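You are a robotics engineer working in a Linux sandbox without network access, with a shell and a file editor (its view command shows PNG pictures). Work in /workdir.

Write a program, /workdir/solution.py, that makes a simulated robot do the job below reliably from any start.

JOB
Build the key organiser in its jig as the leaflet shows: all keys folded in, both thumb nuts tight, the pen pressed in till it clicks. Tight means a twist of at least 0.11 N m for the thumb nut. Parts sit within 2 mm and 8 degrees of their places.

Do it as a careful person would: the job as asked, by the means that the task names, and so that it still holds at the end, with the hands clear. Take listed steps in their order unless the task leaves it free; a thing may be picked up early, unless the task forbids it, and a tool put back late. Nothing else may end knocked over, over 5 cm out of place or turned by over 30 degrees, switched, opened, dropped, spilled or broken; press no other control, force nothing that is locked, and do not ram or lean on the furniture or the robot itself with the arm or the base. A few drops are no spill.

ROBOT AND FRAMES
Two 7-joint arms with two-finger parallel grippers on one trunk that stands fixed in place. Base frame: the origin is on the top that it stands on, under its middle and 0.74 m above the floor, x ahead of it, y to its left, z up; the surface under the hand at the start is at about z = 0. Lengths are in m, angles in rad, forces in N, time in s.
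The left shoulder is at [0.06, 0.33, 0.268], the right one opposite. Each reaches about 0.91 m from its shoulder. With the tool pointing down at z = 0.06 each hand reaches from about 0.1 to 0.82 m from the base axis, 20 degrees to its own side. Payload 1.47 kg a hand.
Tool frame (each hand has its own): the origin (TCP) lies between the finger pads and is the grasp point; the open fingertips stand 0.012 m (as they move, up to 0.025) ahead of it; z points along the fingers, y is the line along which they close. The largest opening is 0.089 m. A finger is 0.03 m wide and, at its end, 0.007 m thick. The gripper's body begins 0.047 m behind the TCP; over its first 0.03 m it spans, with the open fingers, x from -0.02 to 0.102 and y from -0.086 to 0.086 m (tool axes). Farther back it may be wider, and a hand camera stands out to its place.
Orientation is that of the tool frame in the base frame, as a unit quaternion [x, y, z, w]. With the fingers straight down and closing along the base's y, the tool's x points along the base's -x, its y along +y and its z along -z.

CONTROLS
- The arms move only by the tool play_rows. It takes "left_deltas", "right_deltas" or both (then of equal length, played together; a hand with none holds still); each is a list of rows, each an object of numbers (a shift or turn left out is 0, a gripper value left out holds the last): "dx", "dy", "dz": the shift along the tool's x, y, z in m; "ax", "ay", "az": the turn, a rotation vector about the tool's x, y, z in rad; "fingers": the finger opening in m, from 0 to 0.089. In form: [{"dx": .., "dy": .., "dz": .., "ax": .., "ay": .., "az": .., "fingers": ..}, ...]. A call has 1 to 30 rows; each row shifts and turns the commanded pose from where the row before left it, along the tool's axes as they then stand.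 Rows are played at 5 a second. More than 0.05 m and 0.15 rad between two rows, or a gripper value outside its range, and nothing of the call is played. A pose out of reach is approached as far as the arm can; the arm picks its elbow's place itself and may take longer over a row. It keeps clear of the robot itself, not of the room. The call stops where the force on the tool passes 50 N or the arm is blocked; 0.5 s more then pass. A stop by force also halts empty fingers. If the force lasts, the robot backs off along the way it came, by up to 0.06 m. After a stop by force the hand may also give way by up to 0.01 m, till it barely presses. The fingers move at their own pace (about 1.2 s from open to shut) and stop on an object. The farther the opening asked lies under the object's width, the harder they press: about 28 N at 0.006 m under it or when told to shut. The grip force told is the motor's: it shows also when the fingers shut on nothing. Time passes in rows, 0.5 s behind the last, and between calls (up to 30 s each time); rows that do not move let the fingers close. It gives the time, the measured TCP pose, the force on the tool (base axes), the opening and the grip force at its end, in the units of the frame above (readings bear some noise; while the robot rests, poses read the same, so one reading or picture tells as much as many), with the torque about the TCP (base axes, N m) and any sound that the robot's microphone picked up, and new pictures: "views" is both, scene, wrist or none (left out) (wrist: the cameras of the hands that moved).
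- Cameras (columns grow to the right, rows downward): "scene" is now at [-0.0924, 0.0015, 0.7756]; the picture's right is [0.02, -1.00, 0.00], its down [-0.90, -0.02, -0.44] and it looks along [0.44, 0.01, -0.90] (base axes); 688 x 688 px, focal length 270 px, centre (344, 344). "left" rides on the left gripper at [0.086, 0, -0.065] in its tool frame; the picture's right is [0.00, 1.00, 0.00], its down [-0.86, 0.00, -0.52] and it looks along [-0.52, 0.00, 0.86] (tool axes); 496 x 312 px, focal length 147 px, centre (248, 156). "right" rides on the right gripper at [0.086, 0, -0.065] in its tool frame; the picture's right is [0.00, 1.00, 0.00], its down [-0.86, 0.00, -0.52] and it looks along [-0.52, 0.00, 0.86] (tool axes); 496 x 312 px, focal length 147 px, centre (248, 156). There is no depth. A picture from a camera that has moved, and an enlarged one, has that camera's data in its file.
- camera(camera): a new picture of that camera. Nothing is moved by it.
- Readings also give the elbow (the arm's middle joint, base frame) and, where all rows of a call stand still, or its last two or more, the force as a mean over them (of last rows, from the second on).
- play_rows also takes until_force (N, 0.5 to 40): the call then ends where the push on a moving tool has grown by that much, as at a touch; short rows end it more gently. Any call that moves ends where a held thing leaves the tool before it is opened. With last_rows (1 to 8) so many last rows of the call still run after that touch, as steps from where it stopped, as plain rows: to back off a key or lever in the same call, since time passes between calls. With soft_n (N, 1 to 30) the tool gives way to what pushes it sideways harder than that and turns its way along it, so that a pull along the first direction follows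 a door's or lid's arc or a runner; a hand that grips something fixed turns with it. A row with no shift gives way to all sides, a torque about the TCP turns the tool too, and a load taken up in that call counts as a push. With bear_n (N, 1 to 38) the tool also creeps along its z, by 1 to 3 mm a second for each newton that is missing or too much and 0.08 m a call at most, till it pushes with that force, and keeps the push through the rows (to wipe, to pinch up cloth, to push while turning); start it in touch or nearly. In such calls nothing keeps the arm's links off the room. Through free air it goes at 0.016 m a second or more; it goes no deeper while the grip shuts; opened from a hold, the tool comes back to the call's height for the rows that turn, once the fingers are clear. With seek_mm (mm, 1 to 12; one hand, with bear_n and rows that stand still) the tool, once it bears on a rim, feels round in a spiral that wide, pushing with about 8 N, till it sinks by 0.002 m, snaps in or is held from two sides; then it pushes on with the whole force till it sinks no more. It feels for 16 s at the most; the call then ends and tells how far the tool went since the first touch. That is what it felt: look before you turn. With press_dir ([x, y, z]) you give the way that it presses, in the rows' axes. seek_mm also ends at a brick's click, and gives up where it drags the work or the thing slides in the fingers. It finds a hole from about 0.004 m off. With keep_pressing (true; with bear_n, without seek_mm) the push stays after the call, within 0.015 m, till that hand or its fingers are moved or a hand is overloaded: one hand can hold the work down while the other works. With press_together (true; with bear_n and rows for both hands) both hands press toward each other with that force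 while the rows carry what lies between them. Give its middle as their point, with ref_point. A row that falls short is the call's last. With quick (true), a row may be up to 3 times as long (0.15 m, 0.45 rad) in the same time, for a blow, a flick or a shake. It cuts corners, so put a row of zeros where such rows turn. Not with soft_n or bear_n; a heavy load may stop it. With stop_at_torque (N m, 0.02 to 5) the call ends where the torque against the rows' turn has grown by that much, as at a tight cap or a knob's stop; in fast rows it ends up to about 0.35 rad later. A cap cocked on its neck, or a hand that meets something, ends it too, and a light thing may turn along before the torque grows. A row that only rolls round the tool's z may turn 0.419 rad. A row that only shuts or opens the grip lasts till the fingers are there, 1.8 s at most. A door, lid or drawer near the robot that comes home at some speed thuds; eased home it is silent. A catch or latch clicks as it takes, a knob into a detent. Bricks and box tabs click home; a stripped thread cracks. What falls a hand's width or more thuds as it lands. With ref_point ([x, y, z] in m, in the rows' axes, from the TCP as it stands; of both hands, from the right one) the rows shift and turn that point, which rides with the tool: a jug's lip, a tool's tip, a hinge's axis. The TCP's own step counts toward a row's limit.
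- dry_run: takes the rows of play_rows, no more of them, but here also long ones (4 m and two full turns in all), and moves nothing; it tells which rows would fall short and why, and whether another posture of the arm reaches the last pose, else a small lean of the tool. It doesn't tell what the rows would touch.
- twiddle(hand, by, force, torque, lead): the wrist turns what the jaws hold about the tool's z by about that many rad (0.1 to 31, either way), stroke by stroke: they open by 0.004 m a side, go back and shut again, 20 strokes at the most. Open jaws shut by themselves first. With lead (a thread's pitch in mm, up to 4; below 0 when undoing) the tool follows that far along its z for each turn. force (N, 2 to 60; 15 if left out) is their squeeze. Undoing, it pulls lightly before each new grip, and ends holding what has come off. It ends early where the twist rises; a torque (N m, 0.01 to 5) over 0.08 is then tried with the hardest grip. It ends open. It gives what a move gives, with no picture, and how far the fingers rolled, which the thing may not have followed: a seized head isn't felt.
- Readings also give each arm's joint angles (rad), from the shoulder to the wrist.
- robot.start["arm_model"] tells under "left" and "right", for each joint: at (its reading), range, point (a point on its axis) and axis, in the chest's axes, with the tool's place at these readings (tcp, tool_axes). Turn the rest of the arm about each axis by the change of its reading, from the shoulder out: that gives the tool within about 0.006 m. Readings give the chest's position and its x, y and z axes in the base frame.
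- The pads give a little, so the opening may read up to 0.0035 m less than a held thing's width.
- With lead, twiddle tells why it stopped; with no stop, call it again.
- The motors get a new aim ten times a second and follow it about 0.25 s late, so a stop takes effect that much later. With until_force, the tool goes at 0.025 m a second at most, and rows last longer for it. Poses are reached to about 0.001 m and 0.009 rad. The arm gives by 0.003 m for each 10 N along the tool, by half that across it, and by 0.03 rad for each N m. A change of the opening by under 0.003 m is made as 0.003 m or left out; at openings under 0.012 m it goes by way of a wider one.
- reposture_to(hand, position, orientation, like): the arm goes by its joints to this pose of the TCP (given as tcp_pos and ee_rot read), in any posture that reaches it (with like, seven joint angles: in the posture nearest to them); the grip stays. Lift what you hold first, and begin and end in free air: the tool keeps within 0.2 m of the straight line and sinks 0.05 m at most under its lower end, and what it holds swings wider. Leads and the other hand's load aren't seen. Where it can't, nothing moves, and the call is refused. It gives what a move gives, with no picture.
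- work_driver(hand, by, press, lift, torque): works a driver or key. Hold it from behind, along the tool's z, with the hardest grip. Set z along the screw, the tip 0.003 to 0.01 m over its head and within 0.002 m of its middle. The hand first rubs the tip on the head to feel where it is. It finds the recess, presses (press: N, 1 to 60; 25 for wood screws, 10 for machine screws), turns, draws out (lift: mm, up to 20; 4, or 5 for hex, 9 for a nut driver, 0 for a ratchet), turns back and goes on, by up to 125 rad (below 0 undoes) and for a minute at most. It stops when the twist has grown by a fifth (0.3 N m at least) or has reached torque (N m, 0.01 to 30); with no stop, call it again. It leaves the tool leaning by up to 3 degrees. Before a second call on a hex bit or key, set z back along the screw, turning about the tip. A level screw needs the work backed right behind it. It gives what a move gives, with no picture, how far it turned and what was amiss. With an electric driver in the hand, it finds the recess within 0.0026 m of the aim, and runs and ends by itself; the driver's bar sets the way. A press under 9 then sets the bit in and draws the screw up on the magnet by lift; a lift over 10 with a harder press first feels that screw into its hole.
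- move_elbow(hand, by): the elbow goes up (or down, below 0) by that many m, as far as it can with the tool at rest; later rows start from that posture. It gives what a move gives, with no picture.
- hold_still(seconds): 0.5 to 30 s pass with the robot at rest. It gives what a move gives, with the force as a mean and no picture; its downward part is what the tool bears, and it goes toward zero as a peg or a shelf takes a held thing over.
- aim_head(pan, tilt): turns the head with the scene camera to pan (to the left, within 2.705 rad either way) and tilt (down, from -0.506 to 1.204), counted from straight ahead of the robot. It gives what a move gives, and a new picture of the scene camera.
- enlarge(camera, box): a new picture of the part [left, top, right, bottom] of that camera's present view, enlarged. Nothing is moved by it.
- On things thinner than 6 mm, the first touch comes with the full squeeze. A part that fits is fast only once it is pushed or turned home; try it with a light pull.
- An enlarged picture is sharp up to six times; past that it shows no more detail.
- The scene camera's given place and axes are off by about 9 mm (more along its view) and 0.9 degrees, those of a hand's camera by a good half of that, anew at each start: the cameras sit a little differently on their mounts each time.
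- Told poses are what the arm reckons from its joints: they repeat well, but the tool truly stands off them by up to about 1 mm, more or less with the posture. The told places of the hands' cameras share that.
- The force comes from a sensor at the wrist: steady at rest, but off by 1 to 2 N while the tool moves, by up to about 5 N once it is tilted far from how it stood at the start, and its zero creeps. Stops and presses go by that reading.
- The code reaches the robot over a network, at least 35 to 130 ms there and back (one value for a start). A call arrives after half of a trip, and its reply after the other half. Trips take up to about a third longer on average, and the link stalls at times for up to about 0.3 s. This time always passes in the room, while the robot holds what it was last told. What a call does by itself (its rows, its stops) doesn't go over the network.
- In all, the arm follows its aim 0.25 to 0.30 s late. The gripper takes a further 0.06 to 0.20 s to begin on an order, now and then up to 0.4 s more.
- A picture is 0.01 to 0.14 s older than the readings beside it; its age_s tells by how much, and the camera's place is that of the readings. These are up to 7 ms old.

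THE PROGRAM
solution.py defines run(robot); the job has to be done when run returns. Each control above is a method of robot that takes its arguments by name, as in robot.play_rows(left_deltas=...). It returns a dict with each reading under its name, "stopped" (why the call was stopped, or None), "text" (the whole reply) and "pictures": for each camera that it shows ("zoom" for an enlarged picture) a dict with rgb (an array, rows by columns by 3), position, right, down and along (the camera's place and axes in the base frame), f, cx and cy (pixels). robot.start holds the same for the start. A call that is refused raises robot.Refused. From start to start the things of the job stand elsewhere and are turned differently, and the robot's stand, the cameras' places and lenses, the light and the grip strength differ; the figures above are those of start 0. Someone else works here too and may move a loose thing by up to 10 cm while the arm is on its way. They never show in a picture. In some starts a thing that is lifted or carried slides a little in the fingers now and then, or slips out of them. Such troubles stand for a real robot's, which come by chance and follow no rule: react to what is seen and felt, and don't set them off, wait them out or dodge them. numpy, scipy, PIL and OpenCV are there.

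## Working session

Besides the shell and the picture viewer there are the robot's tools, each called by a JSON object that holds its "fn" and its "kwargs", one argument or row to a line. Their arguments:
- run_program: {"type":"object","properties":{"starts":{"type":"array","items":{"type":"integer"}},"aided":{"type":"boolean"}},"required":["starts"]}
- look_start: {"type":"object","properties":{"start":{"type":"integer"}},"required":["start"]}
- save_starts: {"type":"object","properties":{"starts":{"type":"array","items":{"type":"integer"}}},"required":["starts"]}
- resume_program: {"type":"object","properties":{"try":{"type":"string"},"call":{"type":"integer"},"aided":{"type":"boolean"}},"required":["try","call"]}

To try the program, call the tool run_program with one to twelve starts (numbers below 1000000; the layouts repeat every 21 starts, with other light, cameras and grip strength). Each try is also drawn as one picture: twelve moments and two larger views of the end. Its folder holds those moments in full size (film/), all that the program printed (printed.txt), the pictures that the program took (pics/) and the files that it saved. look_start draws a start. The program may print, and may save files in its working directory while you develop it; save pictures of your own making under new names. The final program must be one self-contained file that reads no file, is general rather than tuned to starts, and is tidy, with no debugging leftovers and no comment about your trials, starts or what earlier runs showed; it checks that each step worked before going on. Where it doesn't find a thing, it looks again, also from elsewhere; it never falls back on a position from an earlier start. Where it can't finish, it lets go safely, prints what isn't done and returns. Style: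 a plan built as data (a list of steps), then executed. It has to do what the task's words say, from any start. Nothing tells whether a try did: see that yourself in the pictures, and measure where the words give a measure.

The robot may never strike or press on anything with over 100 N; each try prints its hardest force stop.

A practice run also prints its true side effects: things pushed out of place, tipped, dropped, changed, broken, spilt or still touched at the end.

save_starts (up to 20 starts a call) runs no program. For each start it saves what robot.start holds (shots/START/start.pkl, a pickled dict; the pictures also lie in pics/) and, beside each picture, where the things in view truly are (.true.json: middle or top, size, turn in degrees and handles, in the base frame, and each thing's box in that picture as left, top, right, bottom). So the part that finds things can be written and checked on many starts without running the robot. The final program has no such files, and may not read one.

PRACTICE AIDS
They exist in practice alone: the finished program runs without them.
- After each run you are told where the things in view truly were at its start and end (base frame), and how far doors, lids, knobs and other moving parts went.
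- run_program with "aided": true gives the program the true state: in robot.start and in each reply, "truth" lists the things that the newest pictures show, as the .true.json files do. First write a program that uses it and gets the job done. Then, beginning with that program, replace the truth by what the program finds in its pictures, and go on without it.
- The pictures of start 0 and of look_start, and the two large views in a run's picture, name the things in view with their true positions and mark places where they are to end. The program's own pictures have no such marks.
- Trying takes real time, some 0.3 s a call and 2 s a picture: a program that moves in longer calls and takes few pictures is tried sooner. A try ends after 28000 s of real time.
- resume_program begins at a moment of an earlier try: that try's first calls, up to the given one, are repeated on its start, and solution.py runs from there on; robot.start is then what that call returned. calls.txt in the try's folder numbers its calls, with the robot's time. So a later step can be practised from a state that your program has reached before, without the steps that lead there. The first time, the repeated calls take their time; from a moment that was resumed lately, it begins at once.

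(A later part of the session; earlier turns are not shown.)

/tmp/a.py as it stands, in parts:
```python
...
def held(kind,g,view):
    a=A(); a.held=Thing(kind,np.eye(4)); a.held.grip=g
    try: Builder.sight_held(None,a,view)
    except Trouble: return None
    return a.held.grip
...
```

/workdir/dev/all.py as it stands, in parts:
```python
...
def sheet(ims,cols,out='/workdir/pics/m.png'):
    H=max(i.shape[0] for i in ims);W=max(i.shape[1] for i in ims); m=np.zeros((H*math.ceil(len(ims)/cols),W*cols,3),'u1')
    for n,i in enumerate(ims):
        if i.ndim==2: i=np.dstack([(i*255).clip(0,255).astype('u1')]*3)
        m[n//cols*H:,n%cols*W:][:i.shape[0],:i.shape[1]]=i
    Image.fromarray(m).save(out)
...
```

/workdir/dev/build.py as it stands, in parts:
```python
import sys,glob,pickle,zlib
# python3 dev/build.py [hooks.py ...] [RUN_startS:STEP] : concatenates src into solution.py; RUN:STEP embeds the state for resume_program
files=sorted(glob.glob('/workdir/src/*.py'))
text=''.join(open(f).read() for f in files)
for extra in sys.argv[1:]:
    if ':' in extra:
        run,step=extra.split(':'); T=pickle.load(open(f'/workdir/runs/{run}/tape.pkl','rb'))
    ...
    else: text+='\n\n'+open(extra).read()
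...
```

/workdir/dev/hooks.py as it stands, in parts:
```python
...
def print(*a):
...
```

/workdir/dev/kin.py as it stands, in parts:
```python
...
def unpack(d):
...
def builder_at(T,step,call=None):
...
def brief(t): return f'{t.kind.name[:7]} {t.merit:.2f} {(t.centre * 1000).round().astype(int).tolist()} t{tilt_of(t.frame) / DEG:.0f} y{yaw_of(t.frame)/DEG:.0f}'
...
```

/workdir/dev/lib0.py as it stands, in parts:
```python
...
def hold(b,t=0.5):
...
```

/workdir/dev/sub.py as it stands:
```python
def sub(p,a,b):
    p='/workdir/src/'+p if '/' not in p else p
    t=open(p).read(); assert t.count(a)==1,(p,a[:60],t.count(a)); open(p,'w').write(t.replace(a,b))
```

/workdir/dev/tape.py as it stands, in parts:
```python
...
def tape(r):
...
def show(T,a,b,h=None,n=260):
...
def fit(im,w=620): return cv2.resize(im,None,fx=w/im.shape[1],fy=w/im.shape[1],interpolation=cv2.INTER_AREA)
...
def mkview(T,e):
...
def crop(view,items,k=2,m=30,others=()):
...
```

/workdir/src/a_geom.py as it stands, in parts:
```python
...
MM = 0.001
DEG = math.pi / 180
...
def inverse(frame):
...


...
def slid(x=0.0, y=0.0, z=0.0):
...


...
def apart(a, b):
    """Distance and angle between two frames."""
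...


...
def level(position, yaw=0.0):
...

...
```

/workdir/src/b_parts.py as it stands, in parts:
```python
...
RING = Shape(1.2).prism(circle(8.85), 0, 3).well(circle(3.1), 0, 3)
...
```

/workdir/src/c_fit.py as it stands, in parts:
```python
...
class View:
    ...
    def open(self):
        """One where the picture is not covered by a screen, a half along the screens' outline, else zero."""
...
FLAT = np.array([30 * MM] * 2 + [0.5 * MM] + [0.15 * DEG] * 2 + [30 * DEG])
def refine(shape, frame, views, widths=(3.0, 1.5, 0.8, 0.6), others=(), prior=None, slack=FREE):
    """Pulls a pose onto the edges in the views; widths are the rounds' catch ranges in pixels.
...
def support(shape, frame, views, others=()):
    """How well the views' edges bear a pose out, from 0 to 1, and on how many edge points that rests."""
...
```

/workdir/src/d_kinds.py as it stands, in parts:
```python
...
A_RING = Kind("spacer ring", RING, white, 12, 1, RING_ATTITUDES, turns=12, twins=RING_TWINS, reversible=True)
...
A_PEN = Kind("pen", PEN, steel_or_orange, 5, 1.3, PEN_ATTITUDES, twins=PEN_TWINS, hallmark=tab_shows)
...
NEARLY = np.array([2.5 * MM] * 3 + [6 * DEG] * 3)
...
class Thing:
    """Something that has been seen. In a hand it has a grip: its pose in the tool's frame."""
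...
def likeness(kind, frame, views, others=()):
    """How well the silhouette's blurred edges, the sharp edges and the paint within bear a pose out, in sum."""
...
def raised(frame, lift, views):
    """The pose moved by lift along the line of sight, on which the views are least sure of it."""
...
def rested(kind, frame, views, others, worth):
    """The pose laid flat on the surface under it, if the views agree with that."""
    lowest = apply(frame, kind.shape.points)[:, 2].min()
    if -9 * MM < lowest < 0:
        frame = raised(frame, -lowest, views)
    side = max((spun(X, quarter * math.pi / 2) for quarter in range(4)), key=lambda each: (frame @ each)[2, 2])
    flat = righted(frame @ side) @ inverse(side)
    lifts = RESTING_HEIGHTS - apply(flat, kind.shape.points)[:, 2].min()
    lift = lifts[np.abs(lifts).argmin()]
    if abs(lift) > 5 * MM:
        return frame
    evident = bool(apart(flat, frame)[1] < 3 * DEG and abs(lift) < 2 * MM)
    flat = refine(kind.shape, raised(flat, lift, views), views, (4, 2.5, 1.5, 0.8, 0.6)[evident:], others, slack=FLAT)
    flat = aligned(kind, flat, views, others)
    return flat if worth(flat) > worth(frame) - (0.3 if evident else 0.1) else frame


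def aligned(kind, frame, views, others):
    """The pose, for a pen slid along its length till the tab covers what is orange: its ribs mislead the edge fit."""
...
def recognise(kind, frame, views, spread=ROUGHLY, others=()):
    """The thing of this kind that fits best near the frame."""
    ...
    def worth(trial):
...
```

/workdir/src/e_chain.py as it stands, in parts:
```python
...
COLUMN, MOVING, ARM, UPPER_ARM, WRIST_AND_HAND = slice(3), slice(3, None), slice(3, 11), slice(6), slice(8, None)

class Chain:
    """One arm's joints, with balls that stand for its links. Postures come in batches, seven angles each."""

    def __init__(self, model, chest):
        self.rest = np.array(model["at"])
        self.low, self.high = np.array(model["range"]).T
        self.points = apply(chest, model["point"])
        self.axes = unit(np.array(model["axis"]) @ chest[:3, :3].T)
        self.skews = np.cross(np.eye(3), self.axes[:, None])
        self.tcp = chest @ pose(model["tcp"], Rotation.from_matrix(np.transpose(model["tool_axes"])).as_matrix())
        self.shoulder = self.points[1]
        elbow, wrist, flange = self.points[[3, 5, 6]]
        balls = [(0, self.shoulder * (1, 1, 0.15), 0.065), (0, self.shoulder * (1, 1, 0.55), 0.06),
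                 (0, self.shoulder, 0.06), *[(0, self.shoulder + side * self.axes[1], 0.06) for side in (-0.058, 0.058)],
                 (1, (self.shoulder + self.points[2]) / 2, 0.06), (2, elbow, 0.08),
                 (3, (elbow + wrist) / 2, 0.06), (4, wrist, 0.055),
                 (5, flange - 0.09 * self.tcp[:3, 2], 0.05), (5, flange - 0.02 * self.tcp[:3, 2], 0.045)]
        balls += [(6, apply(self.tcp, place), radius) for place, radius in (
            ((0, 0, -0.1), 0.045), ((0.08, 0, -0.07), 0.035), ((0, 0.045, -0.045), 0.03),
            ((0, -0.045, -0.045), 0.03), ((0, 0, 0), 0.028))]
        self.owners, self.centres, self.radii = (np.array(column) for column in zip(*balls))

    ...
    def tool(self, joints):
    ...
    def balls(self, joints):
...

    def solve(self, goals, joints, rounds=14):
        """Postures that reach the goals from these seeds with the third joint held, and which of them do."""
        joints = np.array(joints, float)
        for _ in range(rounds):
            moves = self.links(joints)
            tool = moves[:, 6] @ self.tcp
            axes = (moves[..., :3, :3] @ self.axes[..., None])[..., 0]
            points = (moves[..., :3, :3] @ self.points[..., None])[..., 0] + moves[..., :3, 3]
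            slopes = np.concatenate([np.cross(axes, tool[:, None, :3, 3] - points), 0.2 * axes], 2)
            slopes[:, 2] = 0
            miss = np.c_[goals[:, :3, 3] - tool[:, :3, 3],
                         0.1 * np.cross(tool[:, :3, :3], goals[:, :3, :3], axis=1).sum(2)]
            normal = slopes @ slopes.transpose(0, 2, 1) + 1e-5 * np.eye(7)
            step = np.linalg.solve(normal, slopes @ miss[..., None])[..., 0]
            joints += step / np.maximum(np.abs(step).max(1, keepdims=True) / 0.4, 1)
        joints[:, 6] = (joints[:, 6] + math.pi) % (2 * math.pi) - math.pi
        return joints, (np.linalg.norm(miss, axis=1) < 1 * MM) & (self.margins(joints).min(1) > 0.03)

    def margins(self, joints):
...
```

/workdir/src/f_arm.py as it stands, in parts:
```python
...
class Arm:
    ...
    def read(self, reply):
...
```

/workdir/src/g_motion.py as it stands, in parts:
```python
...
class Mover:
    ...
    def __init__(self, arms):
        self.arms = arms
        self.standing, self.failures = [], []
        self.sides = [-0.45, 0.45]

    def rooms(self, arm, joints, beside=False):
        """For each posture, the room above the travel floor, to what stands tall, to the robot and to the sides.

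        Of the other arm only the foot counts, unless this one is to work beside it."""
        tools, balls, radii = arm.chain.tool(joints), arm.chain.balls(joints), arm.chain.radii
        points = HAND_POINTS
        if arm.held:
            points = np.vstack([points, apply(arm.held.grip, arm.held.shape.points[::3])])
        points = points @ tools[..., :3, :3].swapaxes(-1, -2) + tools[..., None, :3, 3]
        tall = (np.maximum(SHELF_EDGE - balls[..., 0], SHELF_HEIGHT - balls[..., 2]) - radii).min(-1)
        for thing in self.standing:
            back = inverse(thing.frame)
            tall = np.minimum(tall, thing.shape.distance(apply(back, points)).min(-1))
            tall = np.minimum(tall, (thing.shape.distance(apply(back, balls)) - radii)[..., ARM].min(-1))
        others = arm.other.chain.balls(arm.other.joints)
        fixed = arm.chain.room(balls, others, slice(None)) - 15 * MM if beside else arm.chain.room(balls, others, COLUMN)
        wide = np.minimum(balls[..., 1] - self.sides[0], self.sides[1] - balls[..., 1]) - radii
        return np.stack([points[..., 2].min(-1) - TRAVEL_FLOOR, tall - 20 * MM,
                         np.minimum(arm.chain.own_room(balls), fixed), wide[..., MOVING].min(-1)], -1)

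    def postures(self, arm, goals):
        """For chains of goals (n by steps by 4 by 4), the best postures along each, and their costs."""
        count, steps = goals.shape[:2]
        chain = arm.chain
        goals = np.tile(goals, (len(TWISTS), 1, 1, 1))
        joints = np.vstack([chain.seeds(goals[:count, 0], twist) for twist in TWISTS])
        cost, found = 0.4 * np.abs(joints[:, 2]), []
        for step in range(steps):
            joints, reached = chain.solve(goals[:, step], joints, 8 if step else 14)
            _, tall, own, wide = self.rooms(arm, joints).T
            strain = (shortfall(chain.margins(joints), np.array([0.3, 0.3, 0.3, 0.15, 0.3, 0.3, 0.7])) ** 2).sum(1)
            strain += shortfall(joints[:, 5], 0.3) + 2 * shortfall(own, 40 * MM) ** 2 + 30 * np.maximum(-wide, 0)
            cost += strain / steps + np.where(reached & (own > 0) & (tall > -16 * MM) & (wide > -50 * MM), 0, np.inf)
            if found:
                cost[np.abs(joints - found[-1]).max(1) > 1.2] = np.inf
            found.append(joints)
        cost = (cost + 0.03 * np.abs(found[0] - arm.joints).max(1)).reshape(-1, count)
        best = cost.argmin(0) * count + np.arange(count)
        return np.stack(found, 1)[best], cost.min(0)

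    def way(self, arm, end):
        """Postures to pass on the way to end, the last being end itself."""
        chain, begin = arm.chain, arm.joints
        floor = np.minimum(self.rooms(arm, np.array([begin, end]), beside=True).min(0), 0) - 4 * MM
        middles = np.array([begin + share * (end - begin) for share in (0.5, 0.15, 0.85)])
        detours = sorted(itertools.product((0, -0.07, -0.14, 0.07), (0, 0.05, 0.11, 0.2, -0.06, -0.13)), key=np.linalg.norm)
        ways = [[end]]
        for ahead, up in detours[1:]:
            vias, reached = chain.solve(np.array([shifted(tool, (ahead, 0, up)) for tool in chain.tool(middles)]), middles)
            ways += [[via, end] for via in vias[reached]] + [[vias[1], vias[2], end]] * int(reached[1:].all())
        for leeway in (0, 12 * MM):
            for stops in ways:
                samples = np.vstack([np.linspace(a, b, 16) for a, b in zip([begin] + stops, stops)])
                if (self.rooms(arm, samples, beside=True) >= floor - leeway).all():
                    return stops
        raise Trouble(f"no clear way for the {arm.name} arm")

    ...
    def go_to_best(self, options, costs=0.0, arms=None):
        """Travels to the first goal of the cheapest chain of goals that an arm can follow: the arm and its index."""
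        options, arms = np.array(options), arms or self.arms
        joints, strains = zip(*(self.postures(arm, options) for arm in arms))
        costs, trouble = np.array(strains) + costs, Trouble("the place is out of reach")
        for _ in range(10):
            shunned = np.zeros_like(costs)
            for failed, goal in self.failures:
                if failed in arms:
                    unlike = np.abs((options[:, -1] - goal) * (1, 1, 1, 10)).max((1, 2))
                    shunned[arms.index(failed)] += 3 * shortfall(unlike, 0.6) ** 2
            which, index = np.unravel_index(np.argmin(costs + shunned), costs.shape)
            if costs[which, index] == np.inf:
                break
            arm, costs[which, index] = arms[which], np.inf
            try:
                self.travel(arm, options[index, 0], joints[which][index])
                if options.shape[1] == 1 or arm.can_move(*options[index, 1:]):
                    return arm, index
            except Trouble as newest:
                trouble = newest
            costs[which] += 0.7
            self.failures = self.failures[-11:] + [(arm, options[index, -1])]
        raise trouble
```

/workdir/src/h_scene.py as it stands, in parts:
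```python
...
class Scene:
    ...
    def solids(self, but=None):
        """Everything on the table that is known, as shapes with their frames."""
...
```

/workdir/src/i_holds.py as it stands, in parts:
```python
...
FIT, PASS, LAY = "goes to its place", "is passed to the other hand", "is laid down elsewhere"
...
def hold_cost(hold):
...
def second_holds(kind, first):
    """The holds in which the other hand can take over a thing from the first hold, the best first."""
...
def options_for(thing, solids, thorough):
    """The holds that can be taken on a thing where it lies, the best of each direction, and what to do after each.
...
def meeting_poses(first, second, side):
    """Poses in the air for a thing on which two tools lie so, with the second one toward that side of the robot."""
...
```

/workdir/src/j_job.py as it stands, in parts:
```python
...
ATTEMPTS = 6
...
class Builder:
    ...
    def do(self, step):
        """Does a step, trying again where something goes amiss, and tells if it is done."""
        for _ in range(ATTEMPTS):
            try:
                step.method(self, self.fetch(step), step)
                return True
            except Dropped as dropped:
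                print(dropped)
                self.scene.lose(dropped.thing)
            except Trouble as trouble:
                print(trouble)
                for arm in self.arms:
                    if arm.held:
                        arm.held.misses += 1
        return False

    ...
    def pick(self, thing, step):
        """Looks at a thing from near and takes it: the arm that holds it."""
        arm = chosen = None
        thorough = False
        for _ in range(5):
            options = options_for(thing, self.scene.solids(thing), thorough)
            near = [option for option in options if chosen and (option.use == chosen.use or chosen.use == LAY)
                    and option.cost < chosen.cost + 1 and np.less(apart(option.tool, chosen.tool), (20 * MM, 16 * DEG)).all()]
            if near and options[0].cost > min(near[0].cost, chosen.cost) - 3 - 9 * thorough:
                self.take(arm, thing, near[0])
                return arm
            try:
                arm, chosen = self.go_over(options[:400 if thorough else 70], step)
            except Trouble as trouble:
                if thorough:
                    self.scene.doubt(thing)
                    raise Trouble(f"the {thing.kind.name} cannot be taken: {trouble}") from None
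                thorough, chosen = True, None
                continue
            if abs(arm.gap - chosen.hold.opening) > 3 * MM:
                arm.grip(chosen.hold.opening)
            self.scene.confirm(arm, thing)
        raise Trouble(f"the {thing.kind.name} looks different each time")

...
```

```bash
cd /workdir; export OMP_NUM_THREADS=1; cat > /tmp/e.py <<'EOF'
exec(open('/workdir/dev/sub.py').read())
sub('e_chain.py','''        self.low, self.high = np.array(model["range"]).T
''','''        self.low, self.high = np.array(model["range"]).T
        self.low[3] = NEARLY_STRETCHED
''')
sub('e_chain.py','''

class Chain:''','''NEARLY_STRETCHED = 0.7


class Chain:''')
sub('e_chain.py','''def solve(self, goals, joints, rounds=14):''','''def solve(self, goals, joints, rounds=14, margin=0.04):''')
sub('e_chain.py','''.min(1) > 0.03)''','''.min(1) > margin)''')
sub('g_motion.py','''(wide > -50 * MM)''','''(wide > -15 * MM)''')
sub('g_motion.py','''    def way(self, arm, end):''','''    def can_reach(self, arm, goal):
        """Whether the arm gets to a goal nearby without swinging its elbow."""
        joints, reached = arm.chain.solve(goal[None], arm.joints[None], margin=0.015)
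        return reached[0] and (self.rooms(arm, joints)[0, 1:] > np.array([-22, -6, -21]) * MM).all()

    def way(self, arm, end):''')
sub('j_job.py','''            near = [option for option in options if chosen and (option.use == chosen.use or chosen.use == LAY)
                    and option.cost < chosen.cost + 1 and np.less(apart(option.tool, chosen.tool), (20 * MM, 16 * DEG)).all()]
''','''            near = [option for option in options if chosen and (option.use == chosen.use or chosen.use == LAY)
                    and option.cost < chosen.cost + 1 and np.less(apart(option.tool, chosen.tool), (20 * MM, 16 * DEG)).all()
                    and self.mover.can_reach(arm, option.tool)]
''')
EOF
python3 /tmp/e.py; sed -n 1,10p src/e_chain.py; python3 - <<'EOF'
exec(open('/workdir/dev/kin.py').read())
T=tape('026_start1'); show(T,376,387,n=60)
for n in (378,379,380,381,382,383):
    nm,a,r=T['log'][n-1]
    if 'left_joint angles' in r: print(n,r['left_joint angles'],np.array(r['left_tcp_pos'])*1000,r['right_joint angles'])
print(T['states'][-1]['sides'])
EOF
grep -A60 "STEP 7" runs/026_start10/log.txt | cut -c1-170 | head -34
```

```text
# ---------------------------------------------------------------- arm kinematics

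COLUMN, MOVING, ARM, UPPER_ARM, WRIST_AND_HAND = slice(3), slice(3, None), slice(3, 11), slice(6), slice(8, None)
NEARLY_STRETCHED = 0.7


class Chain:
    """One arm's joints, with balls that stand for its links. Postures come in batches, seven angles each."""
376 play_rows r 3 {} 844.7 [ 252.9 -555.3   31.8] F [-0.2, 0.3, 0.0] T [-0.06, -0.04, -0.01] g 62.4 
377 play_rows r 3 {} 846.1 [ 252.7 -555.1   92. ] F [0.3, 0.3, 0.0] T [-0.05, 0.04, -0.01] g 62.4 
378 reposture_to r 0 {} 848.9 [ 328.2 -220.   151.8] F [-0.4, 0.6, 0.7] T [-0.16, -0.03, -0.06] g 62.4 
379 reposture_to r 0 {} 851.4 [310.  -15.3 200.5] F [0.0, 0.6, 1.5] T [-0.25, 0.09, -0.05] g 62.4 
380 reposture_to r 0 {} 853.2 [309.7 -15.1 201. ] F [-0.3, 0.8, 1.5] T [-0.25, 0.08, -0.09] g 62.4 
381 reposture_to r 0 {} 856.9 [ 266.3 -122.1   99. ] F [-0.3, 0.1, 0.1] T [-0.06, -0.03, -0.01] g 62.4 
383 play_rows r 3 {} 858.6 [ 266.3 -122.7   31.2] F [-0.5, 0.3, 0.2] T [-0.06, -0.07, -0.01] g 62.4 
384 play_rows r 5 {'until_force': 2.5} 860.2 [ 266.7 -121.9   25.2] F [-0.6, -0.1, 0.5] T [-0.02, -0.07, -0.01] g 62.4 stopped in row 5 (right hand): the force on the tool changed
385 play_rows r 1 {} 861.6 [ 266.  -121.6   25.2] F [-0.3, 0.1, 0.1] T [-0.02, -0.05, -0.01] g 74.4 
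386 play_rows r 1 {} 862.6 [ 273.7 -127.1   43.8] F [-0.4, 0.3, 0.0] T [-0.03, -0.05, -0.02] g 74.4 
387 play_rows r 2 {} 863.8 [ 273.5 -126.4   99.5] F [-0.1, 0.7, 0.3] T [-0.1, -0.03, 0.02] g 74.4 
378 [-1.292, -0.618, 1.07, 2.206, 0.557, 1.307, -0.473] [459.6 329.6 249.6] [-0.173, -0.517, -0.03, 2.927, 1.051, 1.089, -1.653]
379 [-1.292, -0.618, 1.07, 2.206, 0.557, 1.307, -0.473] [459.7 329.7 249.6] [0.52, -0.255, 0.016, 3.026, 2.417, 1.295, -1.33]
380 [-1.292, -0.618, 1.07, 2.206, 0.557, 1.307, -0.473] [459.7 329.7 249.6] [0.52, -0.258, 0.017, 3.026, 2.417, 1.292, -1.328]
381 [-1.292, -0.618, 1.07, 2.206, 0.557, 1.307, -0.473] [459.7 329.7 249.6] [0.527, -0.208, 0.017, 2.676, 0.475, 0.953, 0.731]
383 [-1.292, -0.618, 1.07, 2.206, 0.557, 1.307, -0.473] [459.7 329.7 249.6] [0.545, 0.014, 0.031, 2.697, 0.592, 0.735, 0.593]
[np.float64(-0.7913975936172186), np.float64(0.38711552367679225)]
STEP 7
 #288 stock ['spacer  1.39 [381, 304, 18] t88']
 #291 over right lay cost 7.8 w4 lean0  [ 1.11  1.03  0.02  0.86 -0.02  1.25  1.13]
the spacer ring is not where it was seen
 #307 stock ['spacer  1.92 [288, 223, 17] t90']
 #310 over right lay cost 7.3 w18 lean22 floor [ 1.01  0.42  0.05  1.94  0.53  0.65 -1.45]
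 #317 confirm right spacer  2.32 [288, 223, 17] t90 119 err [-0.28 -0.11 -0.31] t90 y-151.0
 #320 over left lay cost 7.8 w3 lean0  [ 0.43 -0.53  0.    2.96 -0.01  0.72  0.95]
 #327 confirm left spacer  2.21 [288, 223, 17] t90 -60 err [-0.27 -0.1   0.27] t90 y-151.0
 #330 closed gap 3.2 bite 3.5 grip-plan [-0.19  0.06  0.3 ]
 #339 laid spacer  2.21 [360, -20, 8] t52
 #344 over left fit cost 1.5 w18 lean52 floor [ 1.26  0.65 -0.01  1.65 -0.62  1.55  2.54]
 #351 confirm left spacer  2.28 [360, -20, 6] t29 -127 err [-0.1  -0.69  3.59] t0 y-134.0
 #354 closed gap 17.6 bite 4.6 grip-plan [-0.6  -0.06  0.67]
 #362 held [ 1.21  0.07  0.    0.08 -3.55  0.67] 0.37 gap 17.6 err [1.16 2.01 4.19] t29 y-141.0
 #362 jig True [-0.01 -0.13  0.83 -0.29 -0.21  0.17] z0.7 sup 0.87 posts [-0.38 -0.71] 0.0
 #364 lowered to 24.6 of 18.8 F [0.8 0.1 0.3] off [ 0.25 -0.05] t=565.3 err [1.88 1.68 4.16] t15 y-141.0
  #365 play_rows stopped: stopped in row 2 (left hand): the held thing left the tool; the commanded pose is now the measured one
  #365 play_rows says ['the left tool went since the first touch: [-0.0008, -0.0012, -0.0004]']
the spacer ring slipped out of the fingers
 #374 stock ['spacer  2.07 [316, 77, 25] t33']
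the spacer ring cannot be taken: there is no room for the fingers
 #383 stock ['spacer  2.06 [316, 77, 26] t42']
the spacer ring cannot be taken: there is no room for the fingers
 #392 stock ['spacer  2.02 [352, 83, 27] t90']
 #395 over right lay cost 7.9 w4 lean0  [ 0.93  0.29  0.03  2.09 -0.01  0.77  0.7 ]
 #402 confirm right spacer  1.74 [354, 83, 33] t81 104 err [34.56  3.87 -3.38] t75 y179.0
 #405 over left lay cost 7.4 w18 lean40  [ 0.49 -0.27  0.02  2.85  1.51  0.49 -2.16]
the spacer ring is not where it was seen
 #421 stock ['spacer  2.24 [387, 228, 50] t41']
 #423 over left fit cost 0.8 w18 lean41  [-0.2  -0.12 -0.01  2.62  0.84  1.04 -0.3 ]
the spacer ring is not where it was seen
NOT DONE: put a spacer ring on its post
NOT DONE: put the pen scale on the posts, slot up
```

```bash
cd /workdir; export OMP_NUM_THREADS=1; cat > /tmp/t.py <<'EOF'
exec(open('/workdir/dev/kin.py').read())
T=tape('026_start10')
C=[v for v in T['views'] if v['why']=='confirm' and 344<v['call']<=351]
views=[mkview(T,e) for e in C]; th=unpack(C[0]['thing'])
seen=recognise(th.kind,th.frame,views,1.5*NEARLY); print(brief(th),brief(seen))
flat=refine(RING,level([.360,-.0195,0]),views,(4,2.5,1.5,.8,.6),slack=FLAT); print(brief(Thing(A_RING,flat,likeness(A_RING,flat,views))),support(RING,flat,views),support(RING,seen.frame,views))
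ims=[crop(v,[(RING,f)],3,25) for f in (seen.frame,flat) for v in views]
e=[v for v in T['views'] if v['call']==362][0]; v=mkview(T,e); ims.append(crop(v,[(RING,e['tool']@e['grip'])],3,40))
sheet([fit(i,300) for i in ims],5)
EOF
python3 /tmp/t.py
```

```text
spacer  2.21 [360, -20, 8] t52 y-120 spacer  2.28 [360, -20, 6] t29 y-127
spacer  2.41 [360, -19, 2] t0 y11 (np.float64(0.7590160843419905), 123) (np.float64(0.6283785509343554), 122)
```

View /workdir/pics/m.png

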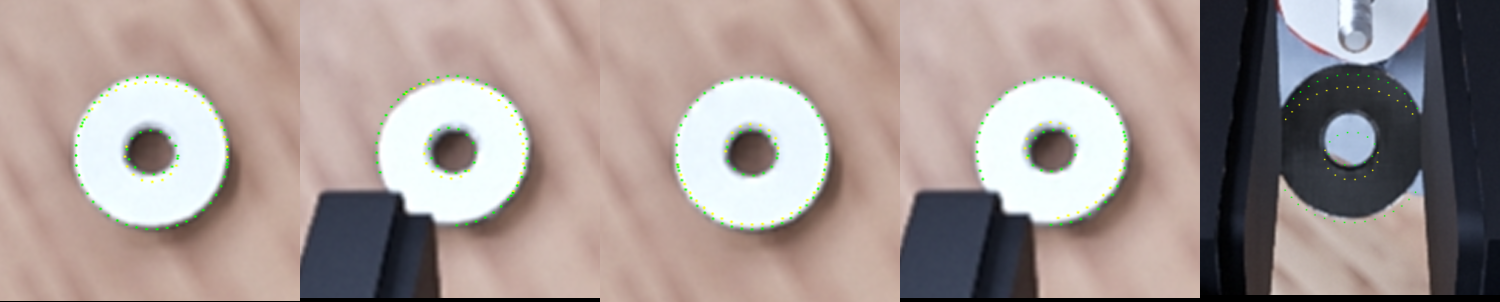

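```bash
cd /workdir; export OMP_NUM_THREADS=1; cat > /tmp/e.py <<'EOF'
exec(open('/workdir/dev/sub.py').read())
sub('d_kinds.py','''    lift = lifts[np.abs(lifts).argmin()]
    if abs(lift) > 5 * MM:
        return frame
    evident = bool(apart(flat, frame)[1] < 3 * DEG and abs(lift) < 2 * MM)
    flat = refine(kind.shape, raised(flat, lift, views), views, (4, 2.5, 1.5, 0.8, 0.6)[evident:], others, slack=FLAT)
    flat = aligned(kind, flat, views, others)
    return flat if worth(flat) > worth(frame) - (0.3 if evident else 0.1) else frame
''','''    trials, even = [(worth(frame), frame)], apart(flat, frame)[1] < 3 * DEG
    for lift in sorted(lifts[np.abs(lifts) < (5 if even else 9) * MM], key=abs)[:2]:
        evident = bool(even and abs(lift) < 2 * MM)
        trial = refine(kind.shape, raised(flat, lift, views), views, (4, 2.5, 1.5, 0.8, 0.6)[evident:], others, slack=FLAT)
        trial = aligned(kind, trial, views, others)
        trials.append((worth(trial) + (0.3 if evident else 0.1) - 0.005 * abs(lift) / MM, trial))
    return max(trials, key=lambda each: each[0])[1]
''')
sub('g_motion.py','''        wide = np.minimum(balls[..., 1] - self.sides[0], self.sides[1] - balls[..., 1]) - radii
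''','''        wide = np.minimum(balls[..., 1] - self.sides[0], self.sides[1] - balls[..., 1]) - radii
        wide[..., SHOULDER] += 35 * MM
''')
sub('e_chain.py','''COLUMN, MOVING, ARM, UPPER_ARM, WRIST_AND_HAND = slice(3), slice(3, None), slice(3, 11), slice(6), slice(8, None)
''','''COLUMN, SHOULDER, UPPER_ARM = slice(3), slice(5), slice(6)
MOVING, ARM, WRIST_AND_HAND = slice(3, None), slice(3, 11), slice(8, None)
''')
sub('g_motion.py','''        for leeway in (0, 12 * MM):
''','''        strays = np.random.default_rng(0).normal(size=(120, 7)) * np.linspace(0.1, 0.7, 120)[:, None]
        vias = np.resize(middles, strays.shape) + strays
        ways += [[via, end] for via in vias[chain.margins(vias).min(1) > 0.1]]
        for leeway in (0, 12 * MM):
''')
sub('g_motion.py','''        self.standing, self.failures = [], []
''','''        self.standing, self.failures, self.newest = [], [], []
''')
sub('g_motion.py','''            arm, costs[which, index] = arms[which], np.inf
''','''            arm, costs[which, index] = arms[which], np.inf
            self.newest = [(arm, options[index, -1])]
''')
sub('g_motion.py','''            self.failures = self.failures[-11:] + [(arm, options[index, -1])]
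        raise trouble
''','''            self.shun_newest()
        raise trouble

    def shun_newest(self):
        """Notes that the goal last chosen led to trouble, so that others are preferred to it and its like."""
        self.failures, self.newest = self.failures[-11:] + self.newest, []
''')
sub('j_job.py','''        for _ in range(ATTEMPTS):
            try:''','''        self.mover.failures = []
        for _ in range(ATTEMPTS):
            try:''')
sub('j_job.py','''                print(trouble)
                for arm in self.arms:
                    if arm.held:
                        arm.held.misses += 1''','''                print(trouble)
                self.mover.shun_newest()
                for arm in self.arms:
                    if arm.held:
                        arm.held.misses += 1''')
EOF
python3 /tmp/e.py; python3 /tmp/t.py; cat > /tmp/t3.py <<'EOF'
exec(open('/workdir/dev/kin.py').read())
T=tape('026_start1'); b,k=builder_at(T,11,377); c=b.scene
giver=b.arms[1]; pen=[t for t in c.loose if t.kind is A_PEN][0]
e=[v for v in T['views'] if v['why']=='confirm' and v['call']<377][-1]
pen=recognise(A_PEN,unpack(e['thing']).frame,[mkview(T,v) for v in T['views'] if v['why']=='confirm' and 365<v['call']<377],NEARLY)
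o=options_for(pen,c.solids(),False); print(brief(pen),len(o))
for op in o[:12]:
    if op.use!=PASS: continue
    b,k=builder_at(T,11,377); giver=b.arms[1]; th=Thing(A_PEN,pen.frame); th.grip=inverse(op.hold.tool); th.hold=op.hold; giver.held=th
    if apart(op.tool,giver.tool)[1]>0.5: continue
    taker=giver.other; first=op.hold
    meetings = [(frame, hold) for hold in second_holds(th.kind, first)[:6] for frame in meeting_poses(first.tool, hold.tool, -np.sign(giver.chain.shoulder[1]))]
    takes = np.array([[frame @ hold.tool @ slid(z=-back * MM) for back in (90, 0)] for frame, hold in meetings])
    postures, costs = b.mover.postures(taker, takes)
    costs += [hold_cost(hold) + max(tool[2, 2], 0) for (_, hold), tool in zip(meetings, takes[:, 1])]
    _, index = b.mover.go_to_best([[frame @ first.tool] for frame, _ in meetings], costs, [giver])
    print(np.isfinite(costs).sum(),costs[index],taker.joints,postures[index,0],b.mover.rooms(taker,np.array([taker.joints,postures[index,0]]),True))
    t=time.time()
    try: print(np.array(b.mover.way(taker,postures[index,0])))
    except Trouble as e: print(e); print(b.mover.rooms(taker,np.linspace(taker.joints,postures[index,0],8),True))
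    print(time.time()-t)
EOF
python3 /tmp/t3.py
```

```text
spacer  2.21 [360, -20, 8] t52 y-120 spacer  2.41 [360, -19, 2] t0 y-0
spacer  2.41 [360, -19, 2] t0 y11 (np.float64(0.7590160843419905), 123) (np.float64(0.7681787293414981), 121)
pen 2.43 [254, -555, 3] t90 y-0 37
```

```bash
cd /workdir; export OMP_NUM_THREADS=1; sed -i 's/for op in o\[:12\]:/for op in [x for x in o if x.use==PASS][:4]:/; s/    if apart(op.tool,giver.tool)\[1\]>0.5: continue/    print(op.cost,apart(op.tool,giver.tool))/' /tmp/t3.py; python3 /tmp/t3.py 2>&1 | cut -c1-200 | head -50
```

```text
pen 2.43 [254, -555, 3] t90 y-0 37
```

```bash
cd /workdir; export OMP_NUM_THREADS=1; sed -i 's/o=options_for(pen,c.solids(),False)/c.loose=[]; o=options_for(pen,c.solids(),False)/' /tmp/t3.py; python3 /tmp/t3.py 2>&1 | cut -c1-200 | head -50
```

```text
pen 2.43 [254, -555, 3] t90 y-0 36
4.8248703374983 (np.float64(0.06792329381952043), np.float64(3.138283035360405))
110 0.8679058065146134 [-1.292 -0.618  1.07   2.206  0.557  1.307 -0.473] [ 1.067  0.879 -1.1    1.98   1.242  2.515  0.202] [[ 0.159  0.066  0.243 -0.018]
 [ 0.029  0.092  0.051  0.004]]
[[ 0.789  0.453 -0.774  2.287  1.05   2.185  0.053]
 [ 1.067  0.879 -1.1    1.98   1.242  2.515  0.202]]
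0.2810180187225342
```

```bash
cd /workdir; python3 dev/build.py dev/hooks.py
```

```text
2366 lines
```

{"fn": "run_program", "kwargs": {
  "starts": [0,1,2,7,10,13,14,15],
  "aided": true
}}

```text
start 0: the program ran to its end; ended at 804 s after 451 calls; force stops 0; side effects: none; picture: runs/027_start0/film.png
truly, at the start (base frame, m): key jig middle [0.259, 0.101, 0.009], turned -45.0 degrees; post scale middle [0.359, 0.305, 0.03], turned -81.0 degrees; brass door key middle [0.28, 0.358, 0.017], turned -90.0 degrees; brass door key middle [0.235, 0.358, 0.017], turned -90.0 degrees; steel door key middle [0.28, -0.182, 0.017], turned -90.0 degrees; steel door key middle [0.235, -0.182, 0.017], turned -90.0 degrees; liner plate middle [0.33, 0.33, 0.017], turned -90.0 degrees; spacer ring middle [0.28, 0.282, 0.018], turned -90.0 degrees; spacer ring middle [0.235, 0.282, 0.018], turned -90.0 degrees; pen scale middle [0.38, -0.21, 0.02], turned -90.0 degrees; thumb nut middle [0.197, -0.19, 0.008], turned -164.0 degrees; thumb nut middle [0.199, -0.272, 0.01], turned 180.0 degrees; mini pen middle [0.33, -0.209, 0.015], turned -90.0 degrees; key organiser leaflet middle [0.535, 0.118, 0.133], turned -92.0 degrees; key organiser parts board middle [0.31, 0.33, 0.009], turned -90.0 degrees; key organiser parts board middle [0.31, -0.21, 0.008], turned -90.0 degrees
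truly, at the end (base frame, m): key jig middle [0.259, 0.101, 0.009], turned -45.0 degrees; post scale middle [0.259, 0.1, 0.029], turned 135.0 degrees; brass door key middle [0.238, 0.122, 0.021], turned -45.0 degrees; brass door key middle [0.281, 0.078, 0.021], turned 134.0 degrees; steel door key middle [0.237, 0.122, 0.025], turned -46.0 degrees; steel door key middle [0.281, 0.078, 0.025], turned 134.0 degrees; liner plate middle [0.26, 0.1, 0.023], turned 134.0 degrees; spacer ring middle [0.226, 0.133, 0.028], turned -74.0 degrees; spacer ring middle [0.292, 0.067, 0.028], turned -75.0 degrees; pen scale middle [0.26, 0.1, 0.034], turned -45.0 degrees; thumb nut middle [0.226, 0.134, 0.044], turned 87.0 degrees; thumb nut middle [0.292, 0.067, 0.044], turned -164.0 degrees; mini pen middle [0.259, 0.101, 0.04], turned -45.0 degrees; key organiser leaflet middle [0.535, 0.118, 0.133], turned -92.0 degrees; key organiser parts board middle [0.31, 0.33, 0.009], turned -90.0 degrees; key organiser parts board middle [0.31, -0.21, 0.008], turned -90.0 degrees
END  #447 bore 24 {'seek_mm': 3} [258.4  99.5  65. ] [-0.9  1.7 -0.6] err [ 1.72 -1.65 -0.45] t1 y-45.0

start 1: the program ran to its end; ended at 18 s after 18 calls; force stops 0; side effects: none; picture: runs/027_start1/film.png
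truly, at the start (base frame, m): key jig middle [0.39, -0.212, 0.009], turned -97.0 degrees; post scale middle [0.354, 0.142, 0.023], turned 146.0 degrees; brass door key middle [0.325, 0.081, 0.017], turned -101.0 degrees; brass door key middle [0.28, 0.09, 0.017], turned -101.0 degrees; steel door key middle [0.32, -0.423, 0.017], turned -88.0 degrees; steel door key middle [0.275, -0.424, 0.017], turned -88.0 degrees; liner plate middle [0.368, 0.044, 0.017], turned -101.0 degrees; spacer ring middle [0.31, 0.007, 0.018], turned -101.0 degrees; spacer ring middle [0.266, 0.015, 0.018], turned -101.0 degrees; pen scale middle [0.42, -0.448, 0.02], turned -88.0 degrees; thumb nut middle [0.254, -0.372, 0.014], turned -93.0 degrees; mini pen middle [0.254, -0.555, 0.003], turned 0.0 degrees; key organiser leaflet middle [0.586, -0.209, 0.133], turned -91.0 degrees; key organiser parts board middle [0.349, 0.048, 0.009], turned -101.0 degrees
truly, at the end (base frame, m): key jig middle [0.39, -0.212, 0.009], turned -97.0 degrees; post scale middle [0.354, 0.142, 0.023], turned 146.0 degrees; brass door key middle [0.325, 0.081, 0.017], turned -101.0 degrees; brass door key middle [0.28, 0.09, 0.017], turned -101.0 degrees; steel door key middle [0.32, -0.423, 0.017], turned -88.0 degrees; steel door key middle [0.275, -0.424, 0.017], turned -88.0 degrees; liner plate middle [0.368, 0.044, 0.017], turned -101.0 degrees; spacer ring middle [0.31, 0.007, 0.018], turned -101.0 degrees; spacer ring middle [0.266, 0.015, 0.018], turned -101.0 degrees; pen scale middle [0.42, -0.448, 0.02], turned -88.0 degrees; thumb nut middle [0.321, -0.513, 0.014], turned -64.0 degrees; thumb nut middle [0.254, -0.372, 0.014], turned -93.0 degrees; mini pen middle [0.254, -0.555, 0.003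], turned 0.0 degrees; key organiser leaflet middle [0.586, -0.209, 0.133], turned -91.0 degrees; key organiser parts board middle [0.349, 0.048, 0.009], turned -101.0 degrees; key organiser parts board middle [0.35, -0.45, 0.008], turned -88.0 degrees
END NOT DONE: press the pen in till it clicks

start 2: the program ran to its end; ended at 1045 s after 601 calls; force stops 0; side effects: none; picture: runs/027_start2/film.png
truly, at the start (base frame, m): key jig middle [0.235, 0.142, 0.009], turned -55.0 degrees; post scale middle [0.257, 0.342, 0.028], turned 91.0 degrees; brass door key middle [0.267, 0.379, 0.014], turned -97.0 degrees; brass door key middle [0.233, 0.38, 0.017], turned -89.0 degrees; steel door key middle [0.282, -0.199, 0.017], turned -90.0 degrees; steel door key middle [0.237, -0.199, 0.017], turned -90.0 degrees; liner plate middle [0.328, 0.353, 0.017], turned -89.0 degrees; spacer ring middle [0.235, 0.304, 0.018], turned -89.0 degrees; pen scale middle [0.382, -0.226, 0.02], turned -90.0 degrees; thumb nut middle [0.198, -0.219, 0.008], turned 70.0 degrees; thumb nut middle [0.389, -0.133, 0.008], turned -100.0 degrees; mini pen middle [0.295, -0.277, 0.011], turned -111.0 degrees; key organiser leaflet middle [0.537, 0.062, 0.133], turned -89.0 degrees; key organiser parts board middle [0.309, 0.353, 0.009], turned -89.0 degrees; key organiser parts board middle [0.312, -0.226, 0.008], turned -90.0 degrees
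truly, at the end (base frame, m): key jig middle [0.235, 0.142, 0.009], turned -55.0 degrees; post scale middle [0.235, 0.141, 0.029], turned 126.0 degrees; brass door key middle [0.253, 0.115, 0.021], turned 127.0 degrees; brass door key middle [0.216, 0.166, 0.021], turned -61.0 degrees; liner plate middle [0.235, 0.142, 0.023], turned 126.0 degrees; spacer ring middle [0.208, 0.179, 0.028], turned -113.0 degrees; pen scale middle [0.236, 0.141, 0.034], turned 126.0 degrees; thumb nut middle [0.263, 0.103, 0.044], turned 135.0 degrees; thumb nut middle [0.208, 0.18, 0.044], turned -135.0 degrees; mini pen middle [0.236, 0.14, 0.04], turned 126.0 degrees; key organiser leaflet middle [0.537, 0.062, 0.133], turned -89.0 degrees; key organiser parts board middle [0.309, 0.353, 0.009], turned -89.0 degrees; key organiser parts board middle [0.312, -0.227, 0.008], turned -90.0 degrees
END  #597 bore 24 {'seek_mm': 3} [236.1 139.8  63.1] [ 0.  -0.7  1. ] err [ 0.08  0.57 -1.89] t0 y126.0

start 7: the program ran to its end; ended at 848 s after 421 calls; force stops 0; side effects: none; picture: runs/027_start7/film.png
truly, at the start (base frame, m): key jig middle [0.253, -0.176, 0.009], turned 138.0 degrees; post scale middle [0.339, 0.09, 0.026], turned 175.0 degrees; brass door key middle [0.278, 0.186, 0.017], turned -94.0 degrees; brass door key middle [0.233, 0.189, 0.017], turned -94.0 degrees; steel door key middle [0.262, -0.338, 0.017], turned -94.0 degrees; steel door key middle [0.217, -0.335, 0.017], turned -94.0 degrees; liner plate middle [0.326, 0.153, 0.025], turned -94.0 degrees; spacer ring middle [0.273, 0.11, 0.018], turned -94.0 degrees; pen scale middle [0.36, -0.372, 0.02], turned -94.0 degrees; thumb nut middle [0.257, -0.414, 0.014], turned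 -94.0 degrees; thumb nut middle [0.204, -0.43, 0.014], turned 107.0 degrees; mini pen middle [0.271, -0.464, 0.007], turned 172.0 degrees; key organiser leaflet middle [0.56, -0.045, 0.133], turned -91.0 degrees; key organiser parts board middle [0.306, 0.156, 0.009], turned -94.0 degrees; key organiser parts board middle [0.29, -0.368, 0.008], turned -94.0 degrees
truly, at the end (base frame, m): key jig middle [0.253, -0.175, 0.009], turned 138.0 degrees; post scale middle [0.253, -0.176, 0.029], turned 138.0 degrees; liner plate middle [0.253, -0.176, 0.023], turned -42.0 degrees; pen scale middle [0.253, -0.176, 0.034], turned -42.0 degrees; thumb nut middle [0.218, -0.145, 0.044], turned -112.0 degrees; thumb nut middle [0.288, -0.208, 0.044], turned 29.0 degrees; mini pen middle [0.252, -0.176, 0.04], turned -42.0 degrees; key organiser parts board middle [0.29, -0.368, 0.008], turned -94.0 degrees; key organiser parts board middle [0.306, 0.156, 0.009], turned -94.0 degrees; key organiser leaflet middle [0.56, -0.045, 0.133], turned -91.0 degrees
END  #417 bore 24 {'seek_mm': 3} [ 254.5 -177.3   64.8] [0.  0.5 0.1] err [ 1.91 -0.29 -1.87] t0 y-42.0

start 10: the program ran to its end; ended at 978 s after 517 calls; force stops 0; side effects: none; picture: runs/027_start10/film.png
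truly, at the start (base frame, m): key jig middle [0.365, 0.088, 0.009], turned 18.0 degrees; post scale middle [0.283, 0.255, 0.028], turned -132.0 degrees; brass door key middle [0.33, 0.308, 0.017], turned -90.0 degrees; brass door key middle [0.285, 0.307, 0.022], turned -91.0 degrees; steel door key middle [0.332, -0.244, 0.017], turned -90.0 degrees; steel door key middle [0.287, -0.245, 0.017], turned -90.0 degrees; liner plate middle [0.38, 0.28, 0.017], turned -90.0 degrees; spacer ring middle [0.33, 0.232, 0.018], turned -90.0 degrees; spacer ring middle [0.286, 0.231, 0.018], turned -88.0 degrees; pen scale middle [0.432, -0.272, 0.02], turned -90.0 degrees; thumb nut middle [0.386, -0.332, 0.014], turned 11.0 degrees; thumb nut middle [0.389, -0.191, 0.014], turned 47.0 degrees; mini pen middle [0.305, -0.324, 0.011], turned 125.0 degrees; key organiser parts board middle [0.36, 0.28, 0.009], turned -90.0 degrees; key organiser leaflet middle [0.6, 0.083, 0.133], turned -86.0 degrees; key organiser parts board middle [0.362, -0.272, 0.008], turned -90.0 degrees
truly, at the end (base frame, m): key jig middle [0.365, 0.088, 0.009], turned 18.0 degrees; post scale middle [0.366, 0.088, 0.029], turned -162.0 degrees; brass door key middle [0.336, 0.079, 0.021], turned 18.0 degrees; brass door key middle [0.396, 0.097, 0.021], turned -162.0 degrees; liner plate middle [0.366, 0.089, 0.023], turned -162.0 degrees; spacer ring middle [0.41, 0.102, 0.028], turned -136.0 degrees; spacer ring middle [0.321, 0.074, 0.028], turned -64.0 degrees; pen scale middle [0.366, 0.088, 0.034], turned 19.0 degrees; thumb nut middle [0.321, 0.073, 0.044], turned -16.0 degrees; thumb nut middle [0.41, 0.102, 0.044], turned 59.0 degrees; mini pen middle [0.365, 0.087, 0.04], turned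 19.0 degrees; key organiser leaflet middle [0.6, 0.083, 0.133], turned -86.0 degrees; key organiser parts board middle [0.36, 0.28, 0.009], turned -90.0 degrees; key organiser parts board middle [0.362, -0.273, 0.008], turned -90.0 degrees
END  #514 bore 24 {} [366.3  88.8  70.5] [-4.2 -7.4 18.6] None

start 13: the program ran to its end; ended at 2 s after 2 calls; force stops 0; side effects: none; picture: runs/027_start13/film.png
truly, at the start (base frame, m): key jig middle [0.292, 0.113, 0.009], turned 7.0 degrees; post scale middle [0.2, 0.261, 0.024], turned -1.0 degrees; brass door key middle [0.28, 0.358, 0.017], turned -90.0 degrees; brass door key middle [0.235, 0.358, 0.017], turned -90.0 degrees; steel door key middle [0.271, -0.195, 0.017], turned -93.0 degrees; steel door key middle [0.226, -0.193, 0.017], turned -93.0 degrees; liner plate middle [0.33, 0.33, 0.017], turned -90.0 degrees; spacer ring middle [0.28, 0.282, 0.018], turned -90.0 degrees; spacer ring middle [0.235, 0.283, 0.018], turned -90.0 degrees; pen scale middle [0.369, -0.227, 0.02], turned -93.0 degrees; thumb nut middle [0.244, -0.129, 0.01], turned 158.0 degrees; thumb nut middle [0.222, -0.269, 0.014], turned -93.0 degrees; mini pen middle [0.276, -0.283, 0.011], turned 46.0 degrees; key organiser parts board middle [0.31, 0.33, 0.009], turned -90.0 degrees; key organiser leaflet middle [0.545, 0.079, 0.133], turned -89.0 degrees; key organiser parts board middle [0.3, -0.224, 0.008], turned -93.0 degrees
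truly, at the end (base frame, m): key jig middle [0.292, 0.113, 0.009], turned 7.0 degrees; post scale middle [0.2, 0.261, 0.024], turned -1.0 degrees; brass door key middle [0.28, 0.358, 0.017], turned -90.0 degrees; brass door key middle [0.235, 0.358, 0.017], turned -90.0 degrees; steel door key middle [0.271, -0.195, 0.017], turned -93.0 degrees; steel door key middle [0.226, -0.193, 0.017], turned -93.0 degrees; liner plate middle [0.33, 0.33, 0.017], turned -90.0 degrees; spacer ring middle [0.28, 0.282, 0.018], turned -90.0 degrees; spacer ring middle [0.235, 0.283, 0.018], turned -90.0 degrees; pen scale middle [0.369, -0.227, 0.02], turned -93.0 degrees; thumb nut middle [0.244, -0.129, 0.01], turned 158.0 degrees; thumb nut middle [0.222, -0.269, 0.014], turned -93.0 degrees; mini pen middle [0.276, -0.283, 0.011], turned 46.0 degrees; key organiser parts board middle [0.31, 0.33, 0.009], turned -90.0 degrees; key organiser leaflet middle [0.545, 0.079, 0.133], turned -89.0 degrees; key organiser parts board middle [0.3, -0.224, 0.008], turned -93.0 degrees
END NOT DONE: press the pen in till it clicks

start 14: the program ran to its end; ended at 864 s after 475 calls; force stops 0; side effects: none; picture: runs/027_start14/film.png
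truly, at the start (base frame, m): key jig middle [0.279, 0.13, 0.009], turned 25.0 degrees; post scale middle [0.277, 0.331, 0.035], turned 134.0 degrees; brass door key middle [0.28, 0.358, 0.017], turned -90.0 degrees; brass door key middle [0.235, 0.358, 0.017], turned -90.0 degrees; steel door key middle [0.282, -0.233, 0.017], turned -89.0 degrees; steel door key middle [0.237, -0.233, 0.017], turned -89.0 degrees; liner plate middle [0.33, 0.33, 0.017], turned -90.0 degrees; spacer ring middle [0.28, 0.282, 0.018], turned -90.0 degrees; spacer ring middle [0.235, 0.282, 0.018], turned -90.0 degrees; pen scale middle [0.382, -0.259, 0.02], turned -89.0 degrees; thumb nut middle [0.224, -0.285, 0.014], turned 179.0 degrees; thumb nut middle [0.25, -0.125, 0.006], turned -178.0 degrees; mini pen middle [0.418, -0.359, 0.007], turned -37.0 degrees; key organiser leaflet middle [0.546, 0.0, 0.133], turned -89.0 degrees; key organiser parts board middle [0.31, 0.33, 0.009], turned -90.0 degrees; key organiser parts board middle [0.312, -0.26, 0.008], turned -89.0 degrees
truly, at the end (base frame, m): key jig middle [0.279, 0.13, 0.009], turned 25.0 degrees; post scale middle [0.279, 0.129, 0.029], turned 25.0 degrees; brass door key middle [0.25, 0.116, 0.021], turned 25.0 degrees; brass door key middle [0.306, 0.142, 0.021], turned -155.0 degrees; steel door key middle [0.306, 0.142, 0.025], turned -155.0 degrees; steel door key middle [0.251, 0.117, 0.025], turned 25.0 degrees; liner plate middle [0.278, 0.129, 0.023], turned -155.0 degrees; spacer ring middle [0.322, 0.149, 0.028], turned -121.0 degrees; spacer ring middle [0.237, 0.109, 0.028], turned -125.0 degrees; pen scale middle [0.279, 0.13, 0.034], turned 25.0 degrees; thumb nut middle [0.236, 0.11, 0.044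], turned -143.0 degrees; thumb nut middle [0.321, 0.149, 0.044], turned 172.0 degrees; mini pen middle [0.281, 0.13, 0.04], turned -154.0 degrees; key organiser parts board middle [0.31, 0.33, 0.009], turned -90.0 degrees; key organiser parts board middle [0.318, -0.264, 0.008], turned -90.0 degrees; key organiser leaflet middle [0.546, 0.0, 0.133], turned -89.0 degrees
END  #471 bore 24 {'seek_mm': 3} [279.2 129.6  65. ] [ 0.7  1.  -2.6] err [-0.42 -0.95 -1.18] t0 y-154.0

start 15: the program ran to its end; ended at 2 s after 2 calls; force stops 0; side effects: none; picture: runs/027_start15/film.png
truly, at the start (base frame, m): key jig middle [0.282, 0.104, 0.009], turned -132.0 degrees; post scale middle [0.334, 0.42, 0.025], turned 112.0 degrees; brass door key middle [0.28, 0.358, 0.017], turned -90.0 degrees; brass door key middle [0.235, 0.358, 0.017], turned -90.0 degrees; steel door key middle [0.28, -0.182, 0.017], turned -90.0 degrees; steel door key middle [0.235, -0.182, 0.017], turned -90.0 degrees; liner plate middle [0.331, 0.331, 0.022], turned -89.0 degrees; spacer ring middle [0.28, 0.282, 0.018], turned -90.0 degrees; spacer ring middle [0.235, 0.282, 0.018], turned -90.0 degrees; pen scale middle [0.38, -0.21, 0.02], turned -90.0 degrees; thumb nut middle [0.307, -0.282, 0.014], turned -49.0 degrees; thumb nut middle [0.196, -0.285, 0.008], turned -54.0 degrees; mini pen middle [0.33, -0.209, 0.015], turned -90.0 degrees; key organiser leaflet middle [0.565, -0.02, 0.133], turned -90.0 degrees; key organiser parts board middle [0.31, -0.21, 0.008], turned -90.0 degrees; key organiser parts board middle [0.31, 0.33, 0.009], turned -90.0 degrees
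truly, at the end (base frame, m): key jig middle [0.282, 0.104, 0.009], turned -132.0 degrees; post scale middle [0.334, 0.42, 0.025], turned 112.0 degrees; brass door key middle [0.28, 0.358, 0.017], turned -90.0 degrees; brass door key middle [0.235, 0.358, 0.017], turned -90.0 degrees; steel door key middle [0.28, -0.182, 0.017], turned -90.0 degrees; steel door key middle [0.235, -0.182, 0.017], turned -90.0 degrees; liner plate middle [0.331, 0.331, 0.022], turned -89.0 degrees; spacer ring middle [0.28, 0.282, 0.018], turned -90.0 degrees; spacer ring middle [0.235, 0.282, 0.018], turned -90.0 degrees; pen scale middle [0.38, -0.21, 0.02], turned -90.0 degrees; thumb nut middle [0.307, -0.282, 0.014], turned -49.0 degrees; thumb nut middle [0.196, -0.285, 0.008], turned -54.0 degrees; mini pen middle [0.33, -0.209, 0.015], turned -90.0 degrees; key organiser leaflet middle [0.565, -0.02, 0.133], turned -90.0 degrees; key organiser parts board middle [0.31, -0.21, 0.008], turned -90.0 degrees; key organiser parts board middle [0.31, 0.33, 0.009], turned -90.0 degrees
END NOT DONE: press the pen in till it clicks
```

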